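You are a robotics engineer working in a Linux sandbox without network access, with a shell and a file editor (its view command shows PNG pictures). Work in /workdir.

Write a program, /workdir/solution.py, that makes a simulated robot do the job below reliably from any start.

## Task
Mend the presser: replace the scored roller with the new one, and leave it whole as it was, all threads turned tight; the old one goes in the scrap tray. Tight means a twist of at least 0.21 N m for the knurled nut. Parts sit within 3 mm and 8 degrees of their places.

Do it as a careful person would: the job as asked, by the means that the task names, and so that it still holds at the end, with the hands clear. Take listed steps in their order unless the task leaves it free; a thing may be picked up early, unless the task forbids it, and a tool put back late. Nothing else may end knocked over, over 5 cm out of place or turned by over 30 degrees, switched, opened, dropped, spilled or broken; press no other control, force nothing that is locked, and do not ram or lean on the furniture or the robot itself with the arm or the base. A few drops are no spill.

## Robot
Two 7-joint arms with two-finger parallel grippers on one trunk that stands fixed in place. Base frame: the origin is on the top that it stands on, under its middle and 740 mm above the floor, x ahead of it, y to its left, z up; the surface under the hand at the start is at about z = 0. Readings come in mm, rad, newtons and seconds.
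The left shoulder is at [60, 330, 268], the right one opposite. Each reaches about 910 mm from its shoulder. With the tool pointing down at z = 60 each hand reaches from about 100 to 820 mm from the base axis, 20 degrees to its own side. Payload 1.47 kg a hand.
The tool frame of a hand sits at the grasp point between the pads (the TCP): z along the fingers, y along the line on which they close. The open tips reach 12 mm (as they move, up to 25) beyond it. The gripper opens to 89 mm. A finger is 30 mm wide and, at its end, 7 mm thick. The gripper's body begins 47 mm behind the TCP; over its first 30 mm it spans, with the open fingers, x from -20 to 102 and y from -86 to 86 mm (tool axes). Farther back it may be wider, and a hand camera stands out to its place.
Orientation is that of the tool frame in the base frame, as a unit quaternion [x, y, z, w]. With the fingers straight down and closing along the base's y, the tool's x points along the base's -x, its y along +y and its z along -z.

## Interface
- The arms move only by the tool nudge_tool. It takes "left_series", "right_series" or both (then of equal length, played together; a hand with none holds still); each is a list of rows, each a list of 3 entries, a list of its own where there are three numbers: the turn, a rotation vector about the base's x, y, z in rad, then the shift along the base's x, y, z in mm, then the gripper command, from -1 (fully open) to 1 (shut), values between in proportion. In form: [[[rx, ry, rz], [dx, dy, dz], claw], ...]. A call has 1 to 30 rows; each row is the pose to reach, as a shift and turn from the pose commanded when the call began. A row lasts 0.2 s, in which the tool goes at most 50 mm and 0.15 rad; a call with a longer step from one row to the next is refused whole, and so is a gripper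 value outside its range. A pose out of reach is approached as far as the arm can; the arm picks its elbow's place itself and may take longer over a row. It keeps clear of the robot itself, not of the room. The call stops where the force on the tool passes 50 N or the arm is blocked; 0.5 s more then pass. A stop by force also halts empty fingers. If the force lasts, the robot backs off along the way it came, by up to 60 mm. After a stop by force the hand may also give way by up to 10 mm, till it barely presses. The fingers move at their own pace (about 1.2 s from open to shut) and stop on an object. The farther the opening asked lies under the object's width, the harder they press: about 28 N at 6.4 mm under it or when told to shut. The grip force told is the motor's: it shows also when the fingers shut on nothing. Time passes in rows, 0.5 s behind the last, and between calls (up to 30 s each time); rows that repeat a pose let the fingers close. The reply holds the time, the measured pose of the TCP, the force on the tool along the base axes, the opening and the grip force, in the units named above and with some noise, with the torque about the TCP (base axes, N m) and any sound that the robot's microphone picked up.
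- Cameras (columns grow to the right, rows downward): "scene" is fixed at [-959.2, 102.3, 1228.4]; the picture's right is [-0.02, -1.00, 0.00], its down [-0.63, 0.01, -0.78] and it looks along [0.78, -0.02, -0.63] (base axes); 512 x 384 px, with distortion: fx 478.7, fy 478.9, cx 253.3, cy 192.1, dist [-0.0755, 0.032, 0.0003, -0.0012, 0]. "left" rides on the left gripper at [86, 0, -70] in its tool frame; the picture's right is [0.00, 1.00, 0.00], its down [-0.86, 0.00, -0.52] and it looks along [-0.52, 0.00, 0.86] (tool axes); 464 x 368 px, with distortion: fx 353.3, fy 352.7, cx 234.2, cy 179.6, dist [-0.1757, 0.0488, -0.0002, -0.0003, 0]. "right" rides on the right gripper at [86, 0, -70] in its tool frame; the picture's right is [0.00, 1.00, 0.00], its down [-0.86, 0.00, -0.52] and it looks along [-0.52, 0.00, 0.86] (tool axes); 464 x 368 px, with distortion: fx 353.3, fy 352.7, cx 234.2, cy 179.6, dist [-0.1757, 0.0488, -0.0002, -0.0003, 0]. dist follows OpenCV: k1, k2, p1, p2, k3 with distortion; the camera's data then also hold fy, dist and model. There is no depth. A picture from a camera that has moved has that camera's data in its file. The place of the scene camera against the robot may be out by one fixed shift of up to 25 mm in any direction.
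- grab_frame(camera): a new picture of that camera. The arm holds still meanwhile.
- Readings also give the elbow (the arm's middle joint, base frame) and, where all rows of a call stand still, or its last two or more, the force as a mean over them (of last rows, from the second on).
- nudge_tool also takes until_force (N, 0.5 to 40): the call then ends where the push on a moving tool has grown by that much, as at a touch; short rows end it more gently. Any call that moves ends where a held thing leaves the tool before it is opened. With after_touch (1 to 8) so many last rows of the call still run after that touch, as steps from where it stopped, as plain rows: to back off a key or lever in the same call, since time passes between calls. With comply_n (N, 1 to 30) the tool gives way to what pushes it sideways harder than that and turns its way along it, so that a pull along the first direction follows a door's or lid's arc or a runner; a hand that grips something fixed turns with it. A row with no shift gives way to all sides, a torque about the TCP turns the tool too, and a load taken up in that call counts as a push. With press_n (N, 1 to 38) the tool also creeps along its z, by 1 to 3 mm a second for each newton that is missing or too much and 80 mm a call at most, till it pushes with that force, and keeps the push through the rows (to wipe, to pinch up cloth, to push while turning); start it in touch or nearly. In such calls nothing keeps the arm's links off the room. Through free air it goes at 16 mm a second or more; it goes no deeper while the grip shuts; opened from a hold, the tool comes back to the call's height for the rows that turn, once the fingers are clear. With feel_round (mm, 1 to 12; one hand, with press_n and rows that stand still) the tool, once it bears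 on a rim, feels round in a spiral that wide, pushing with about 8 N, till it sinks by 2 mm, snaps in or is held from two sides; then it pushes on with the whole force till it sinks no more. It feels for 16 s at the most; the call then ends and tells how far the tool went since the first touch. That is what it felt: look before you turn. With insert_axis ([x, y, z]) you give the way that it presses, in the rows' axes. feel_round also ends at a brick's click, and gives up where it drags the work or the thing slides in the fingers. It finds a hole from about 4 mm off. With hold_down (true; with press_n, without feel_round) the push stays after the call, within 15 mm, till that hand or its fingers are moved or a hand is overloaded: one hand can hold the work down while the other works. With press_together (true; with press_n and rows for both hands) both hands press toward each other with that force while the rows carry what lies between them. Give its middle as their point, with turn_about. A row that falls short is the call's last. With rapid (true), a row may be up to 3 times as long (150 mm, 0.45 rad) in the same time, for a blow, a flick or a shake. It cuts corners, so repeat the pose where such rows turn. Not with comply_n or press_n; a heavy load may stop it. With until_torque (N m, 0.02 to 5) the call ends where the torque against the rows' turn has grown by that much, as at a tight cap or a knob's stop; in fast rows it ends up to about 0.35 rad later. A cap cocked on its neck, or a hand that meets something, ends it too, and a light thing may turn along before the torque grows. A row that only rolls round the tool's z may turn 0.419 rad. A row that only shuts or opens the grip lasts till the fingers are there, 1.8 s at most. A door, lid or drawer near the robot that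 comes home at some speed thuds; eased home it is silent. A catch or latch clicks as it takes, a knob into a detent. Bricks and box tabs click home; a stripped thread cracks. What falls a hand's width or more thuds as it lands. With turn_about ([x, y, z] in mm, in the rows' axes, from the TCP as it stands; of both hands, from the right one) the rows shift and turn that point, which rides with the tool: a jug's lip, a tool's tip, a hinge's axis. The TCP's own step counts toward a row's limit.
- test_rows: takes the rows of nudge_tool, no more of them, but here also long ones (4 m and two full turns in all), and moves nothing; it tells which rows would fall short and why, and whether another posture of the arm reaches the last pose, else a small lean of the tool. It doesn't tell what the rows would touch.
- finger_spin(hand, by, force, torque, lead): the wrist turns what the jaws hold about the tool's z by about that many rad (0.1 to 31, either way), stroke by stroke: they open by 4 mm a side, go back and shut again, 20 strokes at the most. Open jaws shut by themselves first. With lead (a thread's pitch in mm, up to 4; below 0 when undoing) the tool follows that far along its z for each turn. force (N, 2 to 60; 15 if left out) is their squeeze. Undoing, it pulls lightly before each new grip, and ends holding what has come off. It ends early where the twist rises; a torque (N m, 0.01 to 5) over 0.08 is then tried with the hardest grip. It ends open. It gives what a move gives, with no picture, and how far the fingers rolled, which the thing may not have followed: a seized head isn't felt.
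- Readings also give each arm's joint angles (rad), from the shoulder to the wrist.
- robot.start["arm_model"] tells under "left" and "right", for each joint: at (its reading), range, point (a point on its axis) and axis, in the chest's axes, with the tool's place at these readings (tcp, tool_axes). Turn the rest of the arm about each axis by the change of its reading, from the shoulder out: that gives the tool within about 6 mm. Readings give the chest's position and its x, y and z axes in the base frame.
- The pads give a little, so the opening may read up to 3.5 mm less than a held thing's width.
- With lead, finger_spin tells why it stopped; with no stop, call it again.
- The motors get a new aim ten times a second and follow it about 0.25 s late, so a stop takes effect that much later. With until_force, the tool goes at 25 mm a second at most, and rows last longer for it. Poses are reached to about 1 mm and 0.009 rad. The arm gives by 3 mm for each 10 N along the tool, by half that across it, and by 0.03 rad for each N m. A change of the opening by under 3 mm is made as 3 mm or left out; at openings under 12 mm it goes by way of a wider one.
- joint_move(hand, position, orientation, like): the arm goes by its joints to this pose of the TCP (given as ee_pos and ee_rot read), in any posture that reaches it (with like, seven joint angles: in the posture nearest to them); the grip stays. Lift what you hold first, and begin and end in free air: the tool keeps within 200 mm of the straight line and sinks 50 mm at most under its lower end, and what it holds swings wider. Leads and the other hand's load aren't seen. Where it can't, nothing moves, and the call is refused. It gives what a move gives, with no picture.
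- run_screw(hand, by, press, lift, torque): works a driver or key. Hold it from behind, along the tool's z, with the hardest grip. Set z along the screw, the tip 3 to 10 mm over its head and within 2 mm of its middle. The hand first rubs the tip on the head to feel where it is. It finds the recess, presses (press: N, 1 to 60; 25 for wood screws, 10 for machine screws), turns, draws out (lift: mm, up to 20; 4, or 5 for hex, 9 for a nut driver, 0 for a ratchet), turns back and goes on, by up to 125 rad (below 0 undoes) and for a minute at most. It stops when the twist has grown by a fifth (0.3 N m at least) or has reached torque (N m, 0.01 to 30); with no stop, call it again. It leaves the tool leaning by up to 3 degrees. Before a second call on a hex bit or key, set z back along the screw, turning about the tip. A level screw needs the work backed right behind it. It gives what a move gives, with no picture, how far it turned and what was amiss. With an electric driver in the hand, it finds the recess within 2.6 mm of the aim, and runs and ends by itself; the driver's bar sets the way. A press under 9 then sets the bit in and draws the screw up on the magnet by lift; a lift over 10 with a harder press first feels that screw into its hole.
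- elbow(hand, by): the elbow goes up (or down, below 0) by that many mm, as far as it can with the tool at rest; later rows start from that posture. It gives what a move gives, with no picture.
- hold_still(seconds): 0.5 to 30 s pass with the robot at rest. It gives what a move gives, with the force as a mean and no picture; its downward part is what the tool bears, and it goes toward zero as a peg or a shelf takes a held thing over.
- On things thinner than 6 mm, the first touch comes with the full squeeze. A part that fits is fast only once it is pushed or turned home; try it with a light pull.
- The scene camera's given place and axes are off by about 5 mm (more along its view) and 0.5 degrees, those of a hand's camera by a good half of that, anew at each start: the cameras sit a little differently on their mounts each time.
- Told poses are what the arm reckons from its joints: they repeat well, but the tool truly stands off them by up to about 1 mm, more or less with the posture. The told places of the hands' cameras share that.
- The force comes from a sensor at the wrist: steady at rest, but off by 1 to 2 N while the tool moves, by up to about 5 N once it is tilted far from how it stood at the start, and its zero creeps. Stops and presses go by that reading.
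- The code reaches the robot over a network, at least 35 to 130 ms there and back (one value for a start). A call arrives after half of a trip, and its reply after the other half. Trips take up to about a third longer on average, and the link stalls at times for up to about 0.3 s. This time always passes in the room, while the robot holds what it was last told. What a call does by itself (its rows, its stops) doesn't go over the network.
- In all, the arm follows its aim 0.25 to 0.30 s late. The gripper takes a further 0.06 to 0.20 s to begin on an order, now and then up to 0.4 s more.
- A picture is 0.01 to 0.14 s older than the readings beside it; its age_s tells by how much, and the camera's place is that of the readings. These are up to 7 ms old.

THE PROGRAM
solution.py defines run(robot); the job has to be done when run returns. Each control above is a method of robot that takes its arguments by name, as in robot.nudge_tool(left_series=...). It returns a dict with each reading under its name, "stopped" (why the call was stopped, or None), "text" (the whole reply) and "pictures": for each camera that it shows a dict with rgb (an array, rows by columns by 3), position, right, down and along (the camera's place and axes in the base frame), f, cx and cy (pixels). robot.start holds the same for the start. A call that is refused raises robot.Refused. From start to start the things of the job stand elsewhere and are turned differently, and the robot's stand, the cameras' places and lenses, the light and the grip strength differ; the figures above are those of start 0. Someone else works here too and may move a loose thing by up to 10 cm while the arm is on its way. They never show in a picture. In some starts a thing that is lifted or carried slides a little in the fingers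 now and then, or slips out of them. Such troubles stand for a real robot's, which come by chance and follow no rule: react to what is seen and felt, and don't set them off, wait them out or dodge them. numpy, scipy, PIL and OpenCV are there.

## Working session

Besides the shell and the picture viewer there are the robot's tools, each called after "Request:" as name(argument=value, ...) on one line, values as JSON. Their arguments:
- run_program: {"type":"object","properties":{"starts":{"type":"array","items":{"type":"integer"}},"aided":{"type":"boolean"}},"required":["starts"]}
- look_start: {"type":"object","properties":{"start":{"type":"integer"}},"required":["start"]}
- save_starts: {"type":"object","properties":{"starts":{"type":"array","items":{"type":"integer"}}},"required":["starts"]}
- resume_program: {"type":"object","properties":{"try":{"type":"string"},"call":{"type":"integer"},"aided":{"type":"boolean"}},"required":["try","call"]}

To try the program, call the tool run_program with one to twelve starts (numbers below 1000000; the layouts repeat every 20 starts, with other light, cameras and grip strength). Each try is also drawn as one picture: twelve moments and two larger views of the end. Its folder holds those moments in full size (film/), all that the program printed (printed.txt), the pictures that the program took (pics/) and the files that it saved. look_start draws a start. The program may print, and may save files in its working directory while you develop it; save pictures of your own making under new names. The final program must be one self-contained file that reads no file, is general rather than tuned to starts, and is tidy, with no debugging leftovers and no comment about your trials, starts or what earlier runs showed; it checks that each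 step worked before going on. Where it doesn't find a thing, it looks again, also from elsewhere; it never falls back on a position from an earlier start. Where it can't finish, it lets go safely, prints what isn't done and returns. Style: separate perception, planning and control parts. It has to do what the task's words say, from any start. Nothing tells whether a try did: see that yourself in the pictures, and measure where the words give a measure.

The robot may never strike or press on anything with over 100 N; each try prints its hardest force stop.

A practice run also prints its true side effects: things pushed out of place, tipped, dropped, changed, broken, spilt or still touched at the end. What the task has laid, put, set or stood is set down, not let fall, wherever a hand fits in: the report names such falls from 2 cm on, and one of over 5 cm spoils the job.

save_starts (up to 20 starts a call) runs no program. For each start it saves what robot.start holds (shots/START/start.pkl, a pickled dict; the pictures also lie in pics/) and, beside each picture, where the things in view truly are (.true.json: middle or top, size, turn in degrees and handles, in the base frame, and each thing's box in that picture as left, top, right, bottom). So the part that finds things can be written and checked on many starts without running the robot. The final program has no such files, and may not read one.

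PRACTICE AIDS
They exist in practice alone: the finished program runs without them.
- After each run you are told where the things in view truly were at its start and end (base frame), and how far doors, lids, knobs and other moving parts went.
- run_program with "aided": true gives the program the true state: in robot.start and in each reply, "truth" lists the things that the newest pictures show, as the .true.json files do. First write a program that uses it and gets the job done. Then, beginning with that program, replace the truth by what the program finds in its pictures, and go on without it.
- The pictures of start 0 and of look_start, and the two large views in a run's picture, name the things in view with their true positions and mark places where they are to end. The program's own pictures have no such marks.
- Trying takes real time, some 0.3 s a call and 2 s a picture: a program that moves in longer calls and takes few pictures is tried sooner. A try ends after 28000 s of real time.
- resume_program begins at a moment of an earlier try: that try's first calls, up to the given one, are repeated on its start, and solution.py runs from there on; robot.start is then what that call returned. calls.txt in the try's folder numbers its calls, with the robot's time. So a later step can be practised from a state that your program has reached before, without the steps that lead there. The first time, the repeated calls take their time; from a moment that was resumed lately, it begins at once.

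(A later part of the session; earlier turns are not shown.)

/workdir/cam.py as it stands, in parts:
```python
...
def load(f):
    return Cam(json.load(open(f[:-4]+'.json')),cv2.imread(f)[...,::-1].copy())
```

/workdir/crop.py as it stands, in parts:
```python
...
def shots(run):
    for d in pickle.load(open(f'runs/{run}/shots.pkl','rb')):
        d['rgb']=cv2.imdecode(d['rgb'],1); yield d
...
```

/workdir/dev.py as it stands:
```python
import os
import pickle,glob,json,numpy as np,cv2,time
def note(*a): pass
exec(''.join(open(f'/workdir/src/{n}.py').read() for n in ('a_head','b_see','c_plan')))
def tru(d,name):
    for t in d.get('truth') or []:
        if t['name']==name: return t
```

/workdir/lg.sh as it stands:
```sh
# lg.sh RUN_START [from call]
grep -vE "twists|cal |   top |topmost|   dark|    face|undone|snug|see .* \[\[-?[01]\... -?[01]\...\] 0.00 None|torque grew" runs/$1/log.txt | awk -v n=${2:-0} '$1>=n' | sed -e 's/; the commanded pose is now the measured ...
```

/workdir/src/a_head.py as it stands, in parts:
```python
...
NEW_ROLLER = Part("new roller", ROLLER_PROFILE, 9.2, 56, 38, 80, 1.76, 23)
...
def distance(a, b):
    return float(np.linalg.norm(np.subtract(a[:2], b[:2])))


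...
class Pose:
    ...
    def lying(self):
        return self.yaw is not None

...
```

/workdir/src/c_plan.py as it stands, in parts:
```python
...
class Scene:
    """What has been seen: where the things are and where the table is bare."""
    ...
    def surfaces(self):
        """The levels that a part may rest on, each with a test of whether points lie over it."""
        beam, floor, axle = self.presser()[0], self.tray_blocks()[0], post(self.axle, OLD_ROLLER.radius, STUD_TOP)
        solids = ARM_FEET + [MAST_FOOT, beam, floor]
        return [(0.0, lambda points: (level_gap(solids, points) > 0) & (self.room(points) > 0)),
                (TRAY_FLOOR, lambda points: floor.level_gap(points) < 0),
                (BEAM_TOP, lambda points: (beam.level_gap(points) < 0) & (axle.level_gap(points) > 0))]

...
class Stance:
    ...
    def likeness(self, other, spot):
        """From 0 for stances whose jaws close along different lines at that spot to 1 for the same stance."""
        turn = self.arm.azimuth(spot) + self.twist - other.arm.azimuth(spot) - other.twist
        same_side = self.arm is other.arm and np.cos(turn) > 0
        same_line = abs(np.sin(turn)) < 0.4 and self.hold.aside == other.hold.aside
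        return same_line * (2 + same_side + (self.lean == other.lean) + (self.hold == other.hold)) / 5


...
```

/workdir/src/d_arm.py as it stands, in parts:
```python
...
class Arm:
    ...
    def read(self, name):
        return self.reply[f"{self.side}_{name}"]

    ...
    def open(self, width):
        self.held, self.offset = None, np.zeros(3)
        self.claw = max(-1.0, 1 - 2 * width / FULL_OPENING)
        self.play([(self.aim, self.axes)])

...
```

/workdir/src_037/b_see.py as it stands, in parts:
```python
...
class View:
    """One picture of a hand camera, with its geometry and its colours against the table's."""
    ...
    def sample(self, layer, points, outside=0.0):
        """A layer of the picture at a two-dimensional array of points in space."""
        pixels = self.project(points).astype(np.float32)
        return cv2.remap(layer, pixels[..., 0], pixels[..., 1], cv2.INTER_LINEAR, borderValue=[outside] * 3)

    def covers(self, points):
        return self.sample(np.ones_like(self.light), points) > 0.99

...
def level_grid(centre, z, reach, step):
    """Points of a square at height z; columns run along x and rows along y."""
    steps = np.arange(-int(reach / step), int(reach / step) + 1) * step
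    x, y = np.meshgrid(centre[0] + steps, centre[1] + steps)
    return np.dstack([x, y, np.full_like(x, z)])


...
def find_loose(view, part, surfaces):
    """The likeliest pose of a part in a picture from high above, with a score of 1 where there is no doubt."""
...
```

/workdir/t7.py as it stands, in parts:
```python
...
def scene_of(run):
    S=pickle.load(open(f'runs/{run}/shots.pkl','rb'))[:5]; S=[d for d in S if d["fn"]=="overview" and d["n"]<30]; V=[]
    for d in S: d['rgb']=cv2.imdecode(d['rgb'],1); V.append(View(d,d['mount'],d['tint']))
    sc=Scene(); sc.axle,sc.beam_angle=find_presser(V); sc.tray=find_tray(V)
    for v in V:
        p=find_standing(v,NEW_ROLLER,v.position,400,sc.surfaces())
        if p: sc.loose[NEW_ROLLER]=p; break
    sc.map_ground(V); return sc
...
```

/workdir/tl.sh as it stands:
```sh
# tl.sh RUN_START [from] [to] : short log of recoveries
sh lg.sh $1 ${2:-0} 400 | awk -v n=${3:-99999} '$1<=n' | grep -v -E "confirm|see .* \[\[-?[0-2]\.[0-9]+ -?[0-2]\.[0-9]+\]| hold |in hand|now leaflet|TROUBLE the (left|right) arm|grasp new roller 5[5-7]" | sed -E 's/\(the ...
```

Request:
run_program(starts=[61,72,73,79,74,63], aided=true)

```text
start 61: the program ran to its end; ended at 1399 s after 858 calls; force stops 0; side effects: br roller on the floor; picture: runs/038_start61/film.png
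truly, at the start (base frame, mm): roller middle [116.0, -169.0, 35.0], turned -19.0 degrees; retaining washer middle [188.0, 10.0, 131.0], turned -135.0 degrees; knurled nut middle [188.0, 10.0, 144.0], turned -135.0 degrees; scored roller middle [188.0, 10.0, 91.0], turned -135.0 degrees; scrap top [309.0, 215.0, 4.0], turned -119.0 degrees; leaflet middle [521.0, 99.0, 133.0], turned -136.0 degrees; scrap tray middle [309.0, 215.0, 20.0], turned -119.0 degrees
truly, at the end (base frame, mm): retaining washer middle [218.0, 100.0, 4.0], turned -145.0 degrees; knurled nut middle [128.0, 100.0, 9.0], turned -71.0 degrees; scored roller middle [307.0, 215.0, 39.0], turned -82.0 degrees; scrap top [309.0, 215.0, 4.0], turned -119.0 degrees
Trouble: the new roller was not found.
Trouble: the new roller was not found.
Trouble: the new roller was not found.
Trouble: the new roller was not found.
Trouble: the new roller was not found.
Trouble: the new roller was not found.
round 1 FAILED

start 72: the program ran to its end; ended at 1132 s after 722 calls; force stops 0; side effects: none; picture: runs/038_start72/film.png
truly, at the start (base frame, mm): roller middle [177.0, -65.0, 35.0], turned 35.0 degrees; retaining washer middle [176.0, 190.0, 131.0], turned -90.0 degrees; knurled nut middle [176.0, 190.0, 144.0], turned -90.0 degrees; scored roller middle [176.0, 190.0, 91.0], turned -90.0 degrees; leaflet middle [486.0, 501.0, 133.0], turned -89.0 degrees; scrap tray middle [256.0, 486.0, 20.0], turned -65.0 degrees
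truly, at the end (base frame, mm): roller middle [386.0, 70.0, 35.0], turned 7.0 degrees; retaining washer middle [267.0, 38.0, 4.0], turned -104.0 degrees; knurled nut middle [117.0, 27.0, 9.0], turned 77.0 degrees; scored roller middle [256.0, 486.0, 39.0], turned 4.0 degrees; scrap top [255.0, 488.0, 4.0], turned -66.0 degrees; scrap tray middle [255.0, 488.0, 20.0], turned -66.0 degrees
all rounds done

start 73: the program ran to its end; ended at 1217 s after 683 calls; force stops 0; side effects: br roller on the floor; picture: runs/038_start73/film.png
truly, at the start (base frame, mm): roller middle [151.0, 34.0, 35.0], turned -78.0 degrees; retaining washer middle [330.0, 151.0, 131.0], turned -135.0 degrees; knurled nut middle [330.0, 151.0, 144.0], turned -135.0 degrees; scored roller middle [330.0, 151.0, 91.0], turned -135.0 degrees; scrap top [433.0, 312.0, 4.0], turned -102.0 degrees; scrap tray middle [433.0, 312.0, 20.0], turned -102.0 degrees
truly, at the end (base frame, mm): retaining washer middle [330.0, -89.0, 4.0], turned -160.0 degrees; knurled nut middle [240.0, -29.0, 9.0], turned 142.0 degrees; scored roller middle [433.0, 313.0, 39.0], turned -105.0 degrees; scrap top [434.0, 315.0, 4.0], turned -101.0 degrees; spindle grease tin middle [193.0, -504.0, 33.0], turned -121.0 degrees
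Trouble: the new roller was not found.
Trouble: the new roller was not found.
Trouble: the new roller was not found.
Trouble: the new roller was not found.
Trouble: the new roller was not found.
Trouble: the new roller was not found.
round 2 FAILED

start 79: the program ran to its end; ended at 1667 s after 985 calls; force stops 0; side effects: none; picture: runs/038_start79/film.png
truly, at the start (base frame, mm): roller middle [179.0, -3.0, 35.0], turned -157.0 degrees; retaining washer middle [176.0, 140.0, 131.0], turned -90.0 degrees; knurled nut middle [176.0, 140.0, 144.0], turned -90.0 degrees; scored roller middle [176.0, 140.0, 91.0], turned -90.0 degrees; scrap top [259.0, 400.0, 4.0], turned -104.0 degrees; leaflet middle [488.0, 409.0, 133.0], turned -91.0 degrees; scrap tray middle [259.0, 400.0, 20.0], turned -104.0 degrees
truly, at the end (base frame, mm): roller middle [108.0, -243.0, 26.0], turned -101.0 degrees; retaining washer middle [237.0, -101.0, 4.0], turned -119.0 degrees; knurled nut middle [303.0, -31.0, 9.0], turned -74.0 degrees; scored roller middle [255.0, 402.0, 39.0], turned -6.0 degrees; scrap top [260.0, 401.0, 4.0], turned -104.0 degrees; scrap tray middle [260.0, 401.0, 20.0], turned -104.0 degrees; leaflet middle [490.0, 409.0, 133.0], turned -91.0 degrees
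Trouble: the new roller was not found.
Trouble: the new roller was not found.
Trouble: the new roller was not found.
Trouble: the new roller was not found.
Trouble: the new roller was not found.
Trouble: the new roller was not found.
round 5 FAILED

start 74: the program ran to its end; ended at 4286 s after 2154 calls; force stops 0; side effects: none; picture: runs/038_start74/film.png
truly, at the start (base frame, mm): roller middle [172.0, -142.0, 35.0], turned 137.0 degrees; retaining washer middle [188.0, 10.0, 131.0], turned -135.0 degrees; knurled nut middle [188.0, 10.0, 144.0], turned -135.0 degrees; scored roller middle [188.0, 10.0, 91.0], turned -135.0 degrees; scrap top [390.0, 130.0, 4.0], turned -149.0 degrees; scrap tray middle [390.0, 130.0, 20.0], turned -149.0 degrees; leaflet middle [640.0, 78.0, 133.0], turned -140.0 degrees
truly, at the end (base frame, mm): roller middle [-75.0, -317.0, 26.0], turned 173.0 degrees; retaining washer middle [218.0, 130.0, 4.0], turned -143.0 degrees; knurled nut middle [-42.0, -135.0, 15.0], turned -150.0 degrees; scored roller middle [388.0, 128.0, 39.0], turned 2.0 degrees; scrap top [390.0, 130.0, 4.0], turned -149.0 degrees
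Trouble: the knurled nut slipped from the hand.
Trouble: the new roller slipped from the hand.
Trouble: the right hand met something on its way.
Trouble: the new roller slipped from the hand.
Trouble: the right hand met something on its way.
Trouble: the left hand met something on its way.
Trouble: the right hand met something on its way.
Trouble: the new roller could not be picked up.
Trouble: the new roller could not be picked up.
Trouble: the left arm stopped: out of reach.
round 4 FAILED

start 63: the program ran to its end; ended at 2780 s after 1375 calls; force stops 0; side effects: none; picture: runs/038_start63/film.png
truly, at the start (base frame, mm): roller middle [39.0, -100.0, 35.0], turned 76.0 degrees; retaining washer middle [188.0, 10.0, 131.0], turned -135.0 degrees; knurled nut middle [188.0, 10.0, 144.0], turned -135.0 degrees; scored roller middle [188.0, 10.0, 91.0], turned -135.0 degrees; scrap top [249.0, 219.0, 4.0], turned -143.0 degrees; leaflet middle [589.0, 151.0, 133.0], turned -155.0 degrees; scrap tray middle [249.0, 219.0, 20.0], turned -143.0 degrees
truly, at the end (base frame, mm): roller middle [-90.0, -112.0, 26.0], turned 130.0 degrees; retaining washer middle [398.0, -170.0, 4.0], turned 171.0 degrees; knurled nut middle [278.0, 70.0, 9.0], turned -150.0 degrees; scored roller middle [247.0, 218.0, 39.0], turned 153.0 degrees
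Trouble: the new roller slipped from the hand.
Trouble: the new roller could not be picked up.
Trouble: the new roller was not found.
Trouble: the new roller was not found.
Trouble: the new roller was not found.
Trouble: the new roller was not found.
Trouble: the new roller was not found.
round 3 FAILED
```

```bash
cd /workdir; for s in 61 72 73 79; do echo == $s; sh tl.sh 038_start$s 200 | grep -E "DROP|park NR|stance NR|TROUBLE|now roller|leant|wound|STEP" | head -48; done
```

```text
== 61
235 411s STEP round 0
379 447s stance NR right 0.26 -0.45 0.00 65 22 [119 -168] 16
401 482s park NR [368 -230] 0.00 -0.45 24 0.00
411 500s stance NR right 0.79 0.00 0.00 -36 0.00 [368 -230] 16
418 507s     now roller [369 -230 35] tilt 0
434 539s DROP [177 11]
437 542s STEP round 1
440 546s     now roller [29 -66 -705] tilt 0
505 669s TROUBLE the NR was not found
575 808s TROUBLE the NR was not found
645 953s TROUBLE the NR was not found
715 1098s TROUBLE the NR was not found
785 1242s TROUBLE the NR was not found
855 1386s TROUBLE the NR was not found
== 72
213 377s STEP round 0
218 383s stance NR left 0.00 0.00 0.00 -39 24 [176 -61] 16
237 411s DROP [176 182]
240 414s STEP round 1
245 420s     now roller [286 45 33] tilt 103
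257 441s stance NR left 0.81 -0.45 0.00 -66 0.00 [291 47] 16
280 472s stance NR left 0.83 -0.45 30 -36 0.00 [287 45] 16
298 502s park NR [355 10] 1.05 0.83 21 1.59
311 520s     now roller [345 1.00 35] tilt 0
312 520s stance NR left 0.00 0.00 0.00 -38 0.00 [345 0.56] 16
331 549s DROP [170 186]
334 552s STEP round 2
339 558s     now roller [176 190 91] tilt 0
348 579s DROP [160 186]
351 582s STEP round 3
356 588s     now roller [163 63 26] tilt 101
368 610s stance NR left -1.14 0.70 25 -53 12 [167 67] 16
386 637s park NR [175 -79] -1.57 -0.58 27 3.07
399 657s     now roller [155 -95 35] tilt 0
400 657s stance NR left 0.52 0.00 0.00 -37 0.00 [154 -94] 16
419 686s DROP [187 200]
422 690s STEP round 4
427 695s     now roller [165 317 25] tilt 101
447 730s stance NR left -0.19 -0.60 80 151 39 [165 321] 16
465 761s stance NR left 0.14 -0.60 100 157 56 [165 321] 3
488 792s stance NR left 0.13 -0.60 100 228 57 [165 321] 3
511 822s stance NR left -0.20 -0.60 80 239 39 [165 321] 16
548 853s stance NR left 2.93 0.70 80 302 41 [165 322] 3
570 892s park NR [355 -49] 0.52 0.70 202 7.52
583 916s     now roller [366 -52 25] tilt 101
584 916s stance NR left 2.10 -0.45 0.00 -92 0.00 [366 -51] 16
602 947s park NR [355 -49] 0.52 0.83 21 2.10
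615 966s     now roller [344 -45 35] tilt 0
616 966s stance NR left 0.00 0.00 0.00 -38 0.00 [344 -45] 16
635 995s DROP [187 204]
638 998s STEP round 5
643 1004s     now roller [286 349 26] tilt 101
655 1029s stance NR left 1.51 0.70 25 -37 38 [290 353] 16
674 1055s park NR [175 -19] 0.52 -0.58 37 16
689 1084s     now roller [178 -32 35] tilt 0
690 1084s stance NR left 0.26 0.00 0.00 -39 0.00 [178 -31] 16
712 1114s park NR [385 70] 0.00 0.00 21 0.15
== 73
218 350s STEP round 0
224 357s stance NR right -0.79 0.00 0.00 -37 17 [152 35] 16
243 386s DROP [345 173]
247 391s STEP round 1
250 393s     now roller [464 127 26] tilt 101
256 400s stance NR right -0.82 0.70 30 -0.09 0.00 [464 125] 16
274 428s park NR [389 -179] 0.00 -0.58 37 6.65
287 448s     now roller [401 -174 35] tilt 0
288 448s stance NR right 0.00 0.00 0.00 -39 0.00 [400 -174] 16
307 477s DROP [329 143]
310 480s STEP round 2
313 482s     now roller [-1367 -644 -714] tilt 101
318 486s     now roller [-1463 -477 -714] tilt 101
370 584s TROUBLE the NR was not found
432 706s TROUBLE the NR was not found
494 825s TROUBLE the NR was not found
556 952s TROUBLE the NR was not found
618 1078s TROUBLE the NR was not found
680 1204s TROUBLE the NR was not found
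== 79
203 366s STEP round 0
208 373s stance NR left 0.26 0.00 0.00 -38 0.00 [177 -1.88] 16
227 399s DROP [199 129]
230 402s STEP round 1
233 404s     now roller [531 -188 26] tilt 101
238 408s     now roller [526 -192 26] tilt 101
267 459s stance NR left 0.26 0.90 25 -61 64 [521 -191] 16
287 508s park NR [205 20] 0.00 -0.38 27 25
301 532s     now roller [214 -2.00 35] tilt 0
302 532s stance NR left 0.26 0.00 0.00 -36 0.00 [213 -0.97] 16
321 559s DROP [190 121]
324 562s STEP round 2
327 564s     now roller [190 -18 26] tilt 101
333 568s stance NR left -1.49 0.70 0.00 -87 48 [189 -17] 16
352 598s park NR [205 20] -1.05 -0.58 13 2.68
365 616s     now roller [198 10 35] tilt 0
366 616s stance NR left 0.00 0.00 0.00 -39 0.00 [198 10] 16
379 636s     now roller [131 58 35] tilt 0
382 639s stance NR left -0.52 0.00 0.00 -37 0.00 [198 9.19] 16
389 645s stance NR left -0.26 0.00 0.00 -19 10 [131 58] 16
408 671s DROP [177 151]
411 674s STEP round 3
414 677s     now roller [173 286 26] tilt 101
455 692s stance NR left 0.57 -0.60 80 274 26 [171 282] 3
492 736s stance NR left 2.63 0.90 55 126 64 [171 282] 3
514 767s park NR [145 -39] 1.57 -0.38 32 13
528 793s     now roller [133 -42 35] tilt 0
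529 793s stance NR left 1.05 0.00 0.00 -31 0.00 [133 -41] 16
548 823s DROP [183 152]
551 826s STEP round 4
554 829s     now roller [350 374 35] tilt 0
562 843s stance NR left 2.88 -0.17 70 122 3.98 [347 369] 16
584 872s park NR [385 20] 2.09 -0.17 39 36
597 918s stance NR left 0.00 0.00 0.00 -38 0.00 [385 20] 16
602 925s     now roller [386 20 35] tilt 0
616 946s DROP [194 117]
620 950s STEP round 5
623 953s     now roller [108 -243 26] tilt 101
674 1048s TROUBLE the NR was not found
736 1173s TROUBLE the NR was not found
799 1293s TROUBLE the NR was not found
862 1417s TROUBLE the NR was not found
920 1532s TROUBLE the NR was not found
982 1655s TROUBLE the NR was not found
```

```bash
cd /workdir && for s in 74 63; do echo == $s; sh tl.sh 038_start$s 200 | grep -E "DROP|park NR|stance NR|TROUBLE|now roller|now knurled|leant|wound|STEP" | head -62; done; sh tl.sh 038_start79 620 680 | grep -v " face " | head -30
```

```text
== 74
207 347s TROUBLE the nut slipped from the hand
214 360s     now roller [177 -154 35] tilt 0
325 545s STEP round 0
329 552s stance NR left 1.83 0.00 0.00 -26 0.00 [173 -138] 16
348 580s DROP [181 -21]
351 584s STEP round 1
354 588s     now roller [57 -138 26] tilt 101
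381 610s stance NR right -0.71 -0.30 25 38 0.00 [55 -138] 16
399 639s park NR [337 -290] 1.05 -0.30 247 19
412 659s     now roller [341 -302 26] tilt 101
413 659s stance NR right -2.18 -0.45 25 -47 28 [339 -303] 16
433 695s park NR [337 -290] -2.09 0.83 27 19
435 700s TROUBLE the NR slipped from the hand
444 719s     now roller [397 -232 35] tilt 0
450 724s stance NR right 0.26 0.00 0.00 -38 6.61 [396 -232] 16
469 755s DROP [168 7.40]
472 758s STEP round 2
475 762s     now roller [60 -182 26] tilt 101
542 824s stance NR right -0.89 -0.60 60 85 0.00 [59 -183] 16
563 859s park NR [337 -200] -0.52 -0.60 324 2.64
577 880s     now roller [336 -200 25] tilt 101
578 880s stance NR right -2.10 -0.45 0.00 -77 0.00 [335 -199] 16
596 913s park NR [367 -260] -1.57 0.83 29 2.14
610 935s     now roller [366 -247 35] tilt 0
611 935s stance NR right 0.00 0.00 0.00 -38 0.00 [365 -247] 16
630 966s DROP [188 -5.17]
633 969s STEP round 3
636 972s     now roller [83 -236 25] tilt 101
684 1074s stance NR right -0.07 -0.60 80 105 31 [81 -234] 16
702 1110s stance NR right -0.05 -0.60 60 136 52 [81 -234] 3
725 1148s park NR [397 -260] 2.09 -0.60 354 4.91
739 1171s     now roller [395 -263 25] tilt 101
742 1179s stance NR right -2.66 -0.60 30 -20 3.45 [393 -264] 16
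745 1187s TROUBLE the right hand met something on its way
753 1204s stance NR right -2.88 -0.45 25 -32 19 [393 -264] 16
772 1236s park NR [367 -260] -1.57 0.83 28 79
787 1262s     now roller [360 -249 35] tilt 0
788 1262s stance NR right 0.00 0.00 0.00 -38 0.00 [359 -248] 16
807 1292s TROUBLE the NR slipped from the hand
814 1304s     now roller [365 -212 35] tilt 0
820 1309s stance NR right -1.05 0.00 0.00 -35 0.00 [363 -212] 16
839 1342s DROP [166 -10]
842 1345s STEP round 4
845 1349s     now roller [-75 -317 26] tilt 101
911 1478s stance NR right 0.42 0.70 30 114 61 [552 -91] 16
914 1502s TROUBLE the right hand met something on its way
921 1523s stance NR right 0.65 0.70 25 195 0.00 [552 -91] 16
991 1676s stance NR left -1.88 0.00 30 57 89 [558 -94] 16
994 1700s TROUBLE the left hand met something on its way
1003 1719s stance NR right 0.59 0.70 55 118 1.89 [558 -94] 16
1006 1729s TROUBLE the right hand met something on its way
1015 1746s stance NR left 1.26 0.50 30 134 42 [558 -94] 16
1099 1932s stance NR left -1.84 -0.17 30 66 97 [574 -113] 16
1185 2126s stance NR left 0.83 0.70 55 126 60 [581 -116] 16
1265 2325s stance NR left 2.35 -0.17 60 76 0.00 [725 229] 16
1278 2341s   wound left [0.94 -0.49 0.04 2.31 -1.12 1.25 1.69]
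1348 2512s stance NR left 2.33 -0.17 80 87 0.00 [725 229] 16
1361 2528s   wound left [0.94 -0.48 0.04 2.30 -1.11 1.25 1.69]
1431 2702s stance NR left 2.36 -0.30 80 112 0.00 [724 229] 16
1447 2734s TROUBLE the NR could not be picked up
1527 2924s stance NR left 2.34 -0.30 60 134 0.00 [724 229] 16
1542 2948s   wound left [0.94 -0.48 0.04 2.30 -1.11 1.25 1.69]
== 63
225 380s STEP round 0
232 389s stance NR left 0.79 0.00 0.00 12 112 [41 -95] 16
255 434s DROP [208 0.72]
258 437s STEP round 1
261 440s     now roller [404 -219 35] tilt 0
284 478s stance NR right 1.31 0.00 0.00 -33 32 [401 -217] 16
304 508s TROUBLE the NR slipped from the hand
311 520s     now roller [400 -215 39] tilt 10
317 524s stance NR right 1.31 0.00 0.00 -34 0.00 [400 -219] 16
333 548s stance NR right 0.00 0.00 0.00 -22 0.00 [401 -222] 16
352 575s DROP [178 8.17]
355 578s STEP round 2
358 581s     now roller [188 10 91] tilt 0
365 599s DROP [180 -20]
368 602s STEP round 3
371 604s     now roller [-209 -69 26] tilt 101
376 608s     now roller [-90 -112 26] tilt 101
424 697s stance NR left -0.62 -0.30 30 134 34 [293 648] 16
441 736s stance NR left 2.16 -0.45 25 282 60 [730 290] 16
453 774s   wound left [0.42 -0.21 0.01 2.01 -0.83 0.93 1.27]
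501 864s stance NR left 2.43 -0.30 60 321 76 [715 289] 16
560 991s stance NR left 2.44 -0.17 60 367 106 [714 289] 16
635 1157s stance NR left 2.11 0.00 60 263 98 [723 280] 16
712 1313s stance NR left 0.12 0.50 30 252 197 [718 292] 16
719 1328s TROUBLE the NR could not be picked up
787 1485s stance NR left 2.12 -0.17 80 344 76 [724 279] 16
809 1529s   wound right [1.20 -0.15 -0.20 2.06 -1.26 0.52 1.45]
868 1652s stance NR left -2.95 -0.17 30 285 126 [734 266] 16
886 1691s   wound right [1.19 -0.15 -0.19 2.06 -1.27 0.55 1.47]
949 1822s stance NR left 2.13 -0.45 100 397 6.00 [736 263] 16
963 1856s   wound left [0.93 -0.47 0.04 2.30 -1.13 1.30 1.73]
1025 2004s stance NR left -2.96 -0.30 30 370 114 [736 263] 16
1047 2046s   wound right [1.22 -0.15 -0.21 2.06 -1.28 0.56 1.48]
1104 2174s TROUBLE the NR was not found
1115 2198s   wound left [0.45 -0.20 -0.01 1.99 -0.82 0.90 1.24]
1171 2323s TROUBLE the NR was not found
1182 2346s   wound left [0.44 -0.20 0.01 1.99 -0.82 0.90 1.25]
1238 2473s TROUBLE the NR was not found
1249 2497s   wound left [0.45 -0.20 0.00 2.00 -0.82 0.90 1.25]
1305 2626s TROUBLE the NR was not found
1316 2648s   wound left [0.45 -0.20 0.00 1.99 -0.82 0.90 1.25]
1372 2768s TROUBLE the NR was not found
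620 950s   > elbow left None [left: row 1] [195 117 235] 88 
620 950s   elbow left [0.26 -0.97 0.56 2.65 0.46 1.41 -0.50] [0.75 -0.82 0.20 2.67 0.15 1.29 -0.17] [0.50 0.40 0.20]
620 950s STEP round 5
623 953s     now roller [108 -243 26] tilt 101
628 957s search NR 0.33 [[244 -104] 0.00 2.32]
632 966s search NR 0.29 [[132 342] 0.00 -1.66]
636 974s search NR 0.33 [[225 -79] 0.00 -0.84]
641 984s search NR 0.33 [[231 -111] 0.00 1.29]
645 991s search NR 0.39 [[245 -105] 0.00 2.90]
649 999s search NR 0.38 [[227 -96] 0.00 -0.71]
653 1007s search NR 0.36 [[12 22] 0.00 0.04]
657 1016s search NR 0.33 [[227 -111] 0.00 1.09]
661 1023s search NR 0.54 [[542 213] 0.00 -3.05]
666 1033s closer NR 0.42 [[431 222] 0.00 -0.29]
670 1040s search NR 0.47 [[529 187] 0.00 3.07]
674 1048s search NR 0.44 [[88 370] 0.00 -0.97]
674 1048s TROUBLE the NR was not found
676 1058s   crowded left [175 140] 0.35 0.00
```

```bash
cd /workdir && python sh.py 038_start79 626 658 4 0.8 && cat sh.py t7.py | head -60
```

```text
import sys,pickle,cv2,numpy as np
# sh.py RUN first last [cols scale]
S=pickle.load(open(f'runs/{sys.argv[1]}/shots.pkl','rb')); a,b=int(sys.argv[2]),int(sys.argv[3]); cols=int(sys.argv[4]) if len(sys.argv)>4 else 5; sc=float(sys.argv[5]) if len(sys.argv)>5 else .7
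T=[]
for d in S:
    if a<=d['n']<=b:
        im=cv2.resize(cv2.imdecode(d['rgb'],1)[...,::-1],None,fx=sc,fy=sc,interpolation=cv2.INTER_AREA)
        cv2.putText(im,f"{d['n']} {d['side'][0]} {d['fn']} z{d['pos'][2]:.0f}",(3,14),0,.45,(0,255,255),1); T.append(im)
while len(T)%cols: T.append(np.zeros_like(T[0]))
cv2.imwrite('pics/m.png',np.vstack([np.hstack(T[i:i+cols]) for i in range(0,len(T),cols)]))
import sys
exec(open('dev.py').read())
class A:
    def __init__(s,b,side): s.base=np.array(b,float); s.side=side
    def azimuth(s,p): return np.arctan2(p[1]-s.base[1],p[0]-s.base[0])
ARMS=[A((60,330),'left'),A((60,-330),'right')]
def scene_of(run):
    S=pickle.load(open(f'runs/{run}/shots.pkl','rb'))[:5]; S=[d for d in S if d["fn"]=="overview" and d["n"]<30]; V=[]
    for d in S: d['rgb']=cv2.imdecode(d['rgb'],1); V.append(View(d,d['mount'],d['tint']))
    sc=Scene(); sc.axle,sc.beam_angle=find_presser(V); sc.tray=find_tray(V)
    for v in V:
        p=find_standing(v,NEW_ROLLER,v.position,400,sc.surfaces())
        if p: sc.loose[NEW_ROLLER]=p; break
    sc.map_ground(V); return sc
def draw(sc):
    G=level_grid((250,50),0,500,2.5); im=np.full(G.shape[:2]+(3,),255,np.uint8); im[sc.room(G)<=0]=(170,170,170); im[level_gap(sc.fixtures()+sc.loose_blocks(),G)<0]=(200,120,60)
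    return np.ascontiguousarray(im[::-1]), lambda p:(int((p[0]+250)/2.5),int((550-p[1])/2.5))
if __name__=='__main__':
    T=[]; rng=np.random.default_rng(0)
    for run in sys.argv[1:]:
        sc=scene_of(run); row=[]
        for kind in ('washer','lying'):
            im,P=draw(sc); keep=sc.loose; sc.loose={}; ok=[]
            for spot in level_grid(sc.axle,0,300,40).reshape(-1,3)[:,:2]:
                part=WASHER if kind=='washer' else NEW_ROLLER
                if not any(al(spot) for _,al in sc.surfaces()[:1]) or level_gap(sc.fixtures()[:4]+sc.presser()[:1]+sc.tray_blocks(),spot)<part.radius or sc.room(spot)<part.radius-5: continue
                c=rank_stances(sc,ARMS,Pose(part,spot,0,rng.uniform(-3,3) if kind=='lying' else None)); ok.append(bool(c))
                cv2.circle(im,P(spot),3,(0,0,255) if not c else (0,170,0) if min(c.values())<(0 if kind=='lying' else 40) else (0,190,230),-1)
            sc.loose=keep; cv2.putText(im,f'{run} {kind} {np.mean(ok):.2f}',(5,15),0,.5,(0,0,0),1); row.append(im)
        T.append(np.vstack(row))
    cv2.imwrite('pics/m.png',np.hstack(T))
```

View /workdir/pics/m.png

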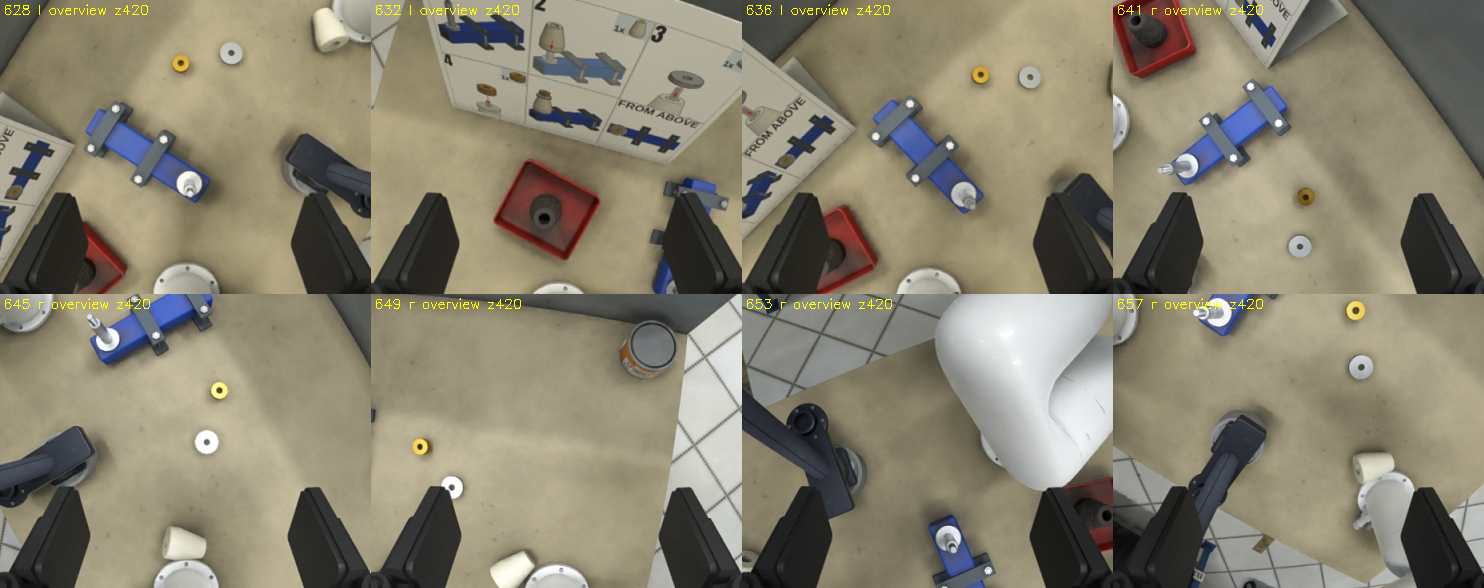

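```bash
cd /workdir && cat dev.py; cat > t23.py <<'EOF'
exec(open('t7.py').read().split("if __name__")[0])
T=[]
for spec in sys.argv[1:]:
    run,n=spec.split(':'); d=[d for d in pickle.load(open(f'runs/{run}/shots.pkl','rb')) if d['n']>=int(n)][0]; d['rgb']=cv2.imdecode(d['rgb'],1); v=View(d,d['mount'],d['tint'])
    g=lambda a:cv2.cvtColor((np.clip(a,0,1)*255).astype(np.uint8),cv2.COLOR_GRAY2BGR)
    T.append(np.hstack([d['rgb'][...,::-1],g(likeness(v,NEW_ROLLER)),g(0.3+3*(v.blueness-v.redness)),g(0.5-v.shade)]))
    print(spec,d['tint'],find_loose(v,NEW_ROLLER,scene_of(run).surfaces())[1])
cv2.imwrite('pics/m.png',cv2.resize(np.vstack(T),None,fx=.7,fy=.7,interpolation=cv2.INTER_AREA))
EOF
python t23.py 038_start79:645 038_start79:657 038_start74:655
```

```text
import os
import pickle,glob,json,numpy as np,cv2,time
def note(*a): pass
exec(''.join(open(f'/workdir/src/{n}.py').read() for n in ('a_head','b_see','c_plan')))
def tru(d,name):
    for t in d.get('truth') or []:
        if t['name']==name: return t
038_start79:645 [ 0.04961252 -0.20820999] 0.39069309663027524
038_start79:657 [ 0.04961252 -0.20820999] 0.33399459460633807
038_start74:655 [ 0.05115891 -0.20683813] 0.36509604356251657
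```

View /workdir/pics/m.png

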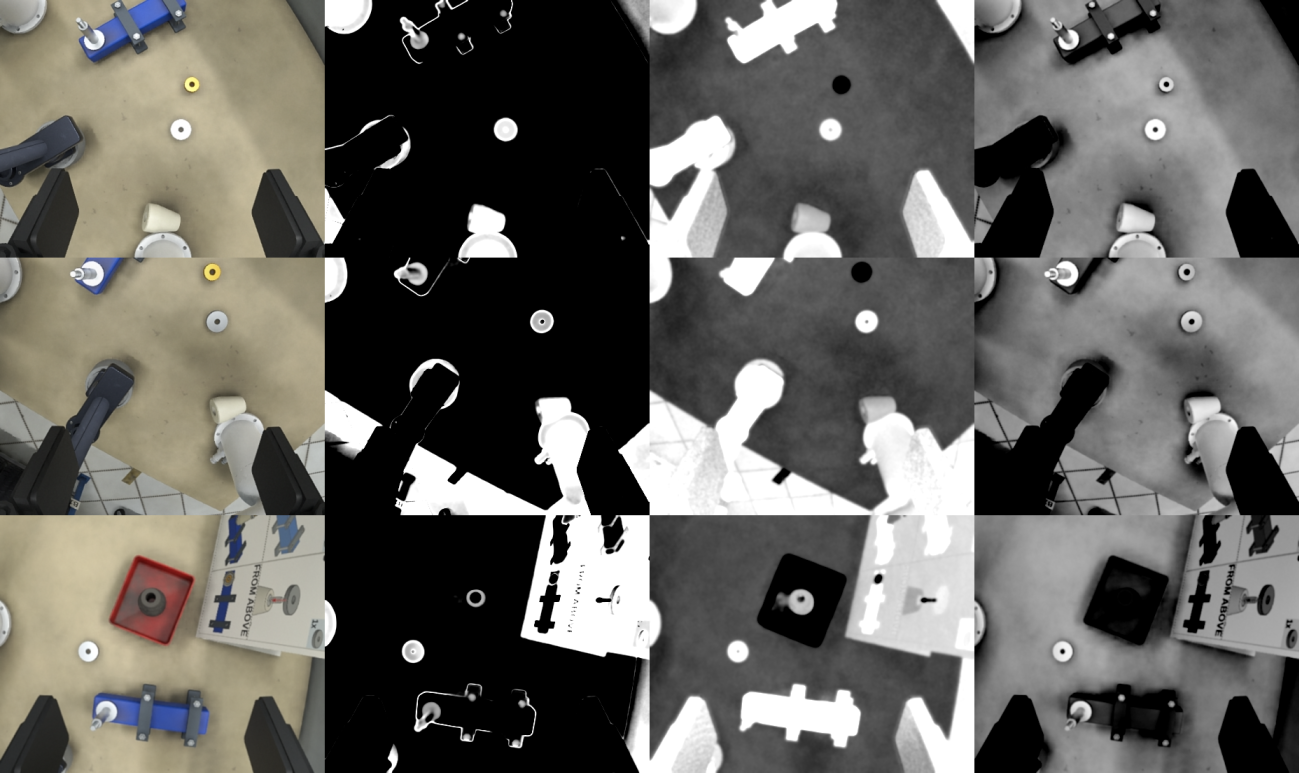

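```bash
cd /workdir && cat > t24.py <<'EOF'
exec(open('t7.py').read().split("if __name__")[0])
rows={'roller':[],'foot':[],'leaflet':[]}
for run in sorted(glob.glob('runs/03[4678]_*')+glob.glob('runs/02[89]_*')+glob.glob('runs/033_*')):
    try: S=pickle.load(open(run+'/shots.pkl','rb'))
    except Exception: continue
    out=[];ft=[]
    for d in [d for d in S if d['fn']=='overview'][:40]:
        t=tru(d,'roller'); v=None
        if t and 0<t['centre'][2]<60:
            d['rgb']=cv2.imdecode(d['rgb'],1); v=View(d,d['mount'],d['tint']); G=level_grid(t['centre'],t['centre'][2],12,2)
            if v.covers(G).all() and np.median(v.sample(v.shade,G))<0.6:
                out.append([np.median(v.sample(l,G)) for l in (v.blueness,v.redness,v.light,v.shade)]+[t['tilt']])
            for b in ((60,330),(60,-330)):
                G=level_grid((b[0]+52,b[1]),12,3,1)
                if v.covers(G).all() and np.median(v.sample(v.shade,G))<0.4: ft.append([np.median(v.sample(l,G)) for l in (v.blueness,v.redness,v.light)])
    if out:
        o=np.array(out); c=o[:,0]-o[:,1]; ok=o[:,2]<5.4; ft=np.array(ft)
        print(run[5:],len(o),'cream',np.round(np.percentile(c[ok],[0,50,100]),2) if ok.any() else '','glare',np.round(np.percentile(c[~ok],[0,50,100]),2) if (~ok).any() else '',(~ok).sum(),'foot',np.round(np.percentile(ft[:,0]-ft[:,1],[0,50,100]),2) if len(ft) else '')
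EOF
python t24.py | awk 'NR%2==0'
```

```text
028_start62 4 cream [0.15 0.15 0.16] glare [0.19 0.19 0.19] 1 foot [0.28 0.28 0.29]
028_start67 12 cream [0.15 0.16 0.18] glare [0.18 0.18 0.2 ] 7 foot [0.24 0.27 0.28]
028_start73 10 cream [0.17 0.21 0.21] glare [0.16 0.22 0.28] 7 foot [0.24 0.27 0.31]
029_start10 3 cream [0.13 0.16 0.18] glare  0 foot [0.28 0.28 0.28]
029_start19 3 cream [0.16 0.2  0.24] glare [0.25 0.25 0.25] 1 foot [0.25 0.27 0.29]
029_start46 2 cream [0.13 0.14 0.15] glare  0 foot [0.28 0.29 0.29]
029_start53 3 cream [0.17 0.18 0.18] glare [0.24 0.24 0.24] 1 foot [0.28 0.28 0.29]
029_start63 2 cream [0.16 0.16 0.16] glare  0 foot [0.28 0.29 0.3 ]
029_start8 3 cream [0.14 0.15 0.15] glare  0 foot [0.28 0.28 0.3 ]
033_start49 4 cream [0.13 0.16 0.19] glare  0 foot [0.25 0.26 0.28]
033_start59 4 cream [0.12 0.17 0.17] glare [0.19 0.19 0.19] 1 foot [0.27 0.27 0.28]
033_start63 2 cream [0.16 0.16 0.16] glare  0 foot [0.28 0.29 0.3 ]
033_start74 3 cream [0.13 0.15 0.16] glare  0 foot [0.24 0.27 0.27]
033_start76 2 cream [0.12 0.13 0.14] glare  0 foot [0.27 0.28 0.29]
033_start78 3 cream [0.14 0.15 0.17] glare [0.2 0.2 0.2] 1 foot [0.26 0.27 0.28]
034_start63 12 cream [0.12 0.16 0.18] glare  0 foot [0.28 0.29 0.3 ]
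034_start72 13 cream [0.15 0.16 0.28] glare  0 foot [0.25 0.28 0.29]
034_start74 13 cream [0.13 0.16 0.17] glare [0.16 0.17 0.18] 2 foot [0.24 0.28 0.29]
034_start79 29 cream [0.11 0.16 0.21] glare [0.16 0.19 0.24] 17 foot [0.27 0.28 0.28]
036_start63 14 cream [0.16 0.16 0.17] glare  0 foot [0.27 0.29 0.3 ]
036_start73 17 cream [0.17 0.18 0.22] glare [0.16 0.25 0.34] 4 foot [0.24 0.27 0.31]
036_start79 12 cream [0.12 0.16 0.21] glare [0.18 0.18 0.18] 2 foot [0.27 0.28 0.28]
037_start63 21 cream [0.12 0.16 0.19] glare  0 foot [0.27 0.29 0.3 ]
037_start73 8 cream [0.15 0.21 0.25] glare [0.2  0.3  0.31] 3 foot [0.24 0.27 0.31]
037_start79 17 cream [0.11 0.16 0.19] glare [0.17 0.17 0.28] 9 foot [0.26 0.28 0.29]
038_start63 7 cream [0.14 0.15 0.18] glare [0.18 0.18 0.21] 3 foot [0.27 0.29 0.3 ]
038_start73 6 cream [0.15 0.19 0.24] glare  0 foot [0.24 0.26 0.29]
038_start79 23 cream [0.12 0.15 0.18] glare [0.15 0.18 0.25] 10 foot [0.26 0.28 0.29]
```

```bash
cd /workdir && cat > t25.py <<'EOF'
exec(open('t7.py').read().split("if __name__")[0])
# offline: lying roller in overviews
if not os.path.exists('lying.pkl'):
    D=[]
    for run in sorted(glob.glob('runs/03[4678]_*')+glob.glob('runs/02[48]_*')):
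        try: S=pickle.load(open(run+'/shots.pkl','rb')); sc=scene_of(run[5:])
        except Exception as e: continue
        last=None; seen={}; L=[]
        for d in S:
            last=tru(d,'roller') or last
            if d['fn']=='overview' and last and (last['tilt']>60 and last['tilt']<130 or last['centre'][2]<0):
                key=(tuple(np.round(np.array(last['centre'])/20)),tuple(np.round(d['pos']/30)))
                if key not in seen: seen[key]=1; L.append((d,last))
        D.append((run[5:],sc.axle,sc.beam_angle,sc.tray,sc.distances,L))
    pickle.dump(D,open('lying.pkl','wb'))
R=[];t0=time.time()
for run,ax,ba,tr,di,L in pickle.load(open('lying.pkl','rb'))[int(sys.argv[1])::2]:
    sc=Scene(); sc.axle,sc.beam_angle,sc.tray,sc.distances=ax,ba,tr,di
    for d,t in L:
        d['rgb']=cv2.imdecode(d['rgb'],1); v=View(d,d['mount'],d['tint']); p,s=find_loose(v,NEW_ROLLER,sc.surfaces())
        G=level_grid(t['centre'],t['centre'][2],16,4); vis=t['centre'][2]>0 and v.covers(G).all() and np.percentile(v.sample(v.shade,G),80)<0.6
        R.append((run,d['n'],bool(vis),s,distance(p.spot,t['centre']) if p else 999,[int(x) for x in t['centre']],p and p.spot.round().tolist()))
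pickle.dump(R,open(f'/tmp/r{sys.argv[1]}.pkl','wb')); print((time.time()-t0)/len(R))
EOF
cat > t25.sh <<'EOF'
[ -f lying.pkl ] || python t25.py 0; python t25.py 0 & python t25.py 1; wait
python - <<'E'
import pickle
R=pickle.load(open('/tmp/r0.pkl','rb'))+pickle.load(open('/tmp/r1.pkl','rb')); V=[r for r in R if r[2]]
print(len(R),'visible',len(V),'sure',sum(r[3]>.62 and r[4]<15 for r in V),'weak',sum(.48<r[3]<=.62 and r[4]<15 for r in V),'false>.62',sum(r[3]>.62 and r[4]>=25 for r in R),'false>.48',sum(r[3]>.48 and r[4]>=25 for r in R))
print('miss',[(r[0][1:3]+r[0][-2:],r[1],round(r[3],2),int(r[4]),r[5][:2]) for r in V if not(r[3]>.48 and r[4]<15)][:40])
print('false',[(r[0][1:3]+r[0][-2:],r[1],round(r[3],2),int(r[4]),r[6]) for r in R if r[3]>.48 and r[4]>=25][:25])
E
EOF
sh t25.sh | sed 's/np.float64//g'
```

```text
Still running in the background as job /tmp/bash_jobs.1000/3b3d9911c8e3 (pid 5609).
```

```bash
cd /workdir && cat /tmp/bash_jobs.1000/3b3d9911c8e3/stdout /tmp/bash_jobs.1000/3b3d9911c8e3/stderr; ls -la lying.pkl /tmp/r*.pkl; top -bn1 | head -12
```

```text
-rw-r--r-- 1 agent agent 107768034 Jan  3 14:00 lying.pkl
top - 14:10:20 up  6:46,  0 users,  load average: 1.16, 1.12, 0.83
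Tasks: 85 total, 3 running, 82 sleep, 0 d-sleep, 0 stopped, 0 zombie
%Cpu(s): 36.6 us, 17.1 sy,  0.0 ni, 41.5 id,  0.0 wa,  0.0 hi,  0.0 si,  4.9 st 
MiB Mem :   3984.7 total,   2977.9 free,    859.0 used,    382.3 buff/cache     
MiB Swap:      0.0 total,      0.0 free,      0.0 used.   3125.8 avail Mem 

  PID USER      PR  NI    VIRT    RES    SHR S  %CPU  %MEM     TIME+ COMMAND
 5615 agent     20   0 1035544 569896  58116 R 103.9  14.0  15:49.26 python3.13
    1 root      10 -10   65928  13664   9956 S   0.0   0.3   2:11.29 process_a+
    2 root      20   0       0      0      0 S   0.0   0.0   0:00.00 kthreadd
    3 root      20   0       0      0      0 S   0.0   0.0   0:00.00 pool_work+
    4 root       0 -20       0      0      0 I   0.0   0.0   0:00.00 kworker/R+
ls: cannot access '/tmp/r*.pkl': No such file or directory
```

```bash
cd /workdir && kill -- -$(cat /tmp/bash_jobs.1000/3b3d9911c8e3/pid); cat > /tmp/y.py <<'EOF'
exec(open('t7.py').read().split("if __name__")[0])
D=pickle.load(open('lying.pkl','rb')); print(sum(len(x[-1]) for x in D)); rng=np.random.default_rng(0); out=[]; nv=0
for run,ax,ba,tr,di,L in D:
    K=[]
    for d,t in L:
        v=View({**d,'rgb':cv2.imdecode(d['rgb'],1)},d['mount'],d['tint']); G=level_grid(t['centre'],t['centre'][2],16,4); vis=t['centre'][2]>0 and v.covers(G).all() and np.percentile(v.sample(v.shade,G),80)<0.6
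        if rng.random()<(0.75 if vis else 0.25): K.append((d,t)); nv+=vis
    out.append((run,ax,ba,tr,di,K))
print(nv,sum(len(x[-1]) for x in out)); pickle.dump(out,open('lying.pkl','wb'))
import cProfile,pstats
sc=Scene(); sc.axle,sc.beam_angle,sc.tray,sc.distances=ax,ba,tr,di
cProfile.run('find_loose(v,NEW_ROLLER,sc.surfaces())','/tmp/p'); pstats.Stats('/tmp/p').sort_stats('cumtime').print_stats(14)
EOF
OMP_NUM_THREADS=1 python /tmp/y.py | cut -c1-130
```

```text
424
148 200
Sun Jan  3 14:10:38 2027    /tmp/p

         198724 function calls (198188 primitive calls) in 5.440 seconds

   Ordered by: cumulative time
   List reduced from 236 to 14 due to restriction <14>

   ncalls  tottime  percall  cumtime  percall filename:lineno(function)
        1    0.000    0.000    5.440    5.440 {built-in method builtins.exec}
        1    0.000    0.000    5.440    5.440 <string>:1(<module>)
        1    0.000    0.000    5.440    5.440 <string>:473(find_loose)
    527/7    0.003    0.000    5.440    0.777 {built-in method builtins.max}
        1    0.000    0.000    5.087    5.087 <string>:462(find_standing)
        8    0.003    0.000    5.085    0.636 <string>:465(<genexpr>)
        6    0.077    0.013    5.081    0.847 <string>:356(find_face)
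       45    0.033    0.001    2.073    0.046 <string>:260(sample)
      535    1.686    0.003    1.788    0.003 <string>:244(project)
       18    0.000    0.000    1.410    0.078 <string>:362(face_mean)
       63    0.001    0.000    1.311    0.021 <string>:279(correlate)
       63    1.294    0.021    1.294    0.021 {filter2D}
       12    0.120    0.010    1.165    0.097 <string>:344(roundness)
     4171    1.125    0.000    1.125    0.000 {method 'reduce' of 'numpy.ufunc' objects}
```

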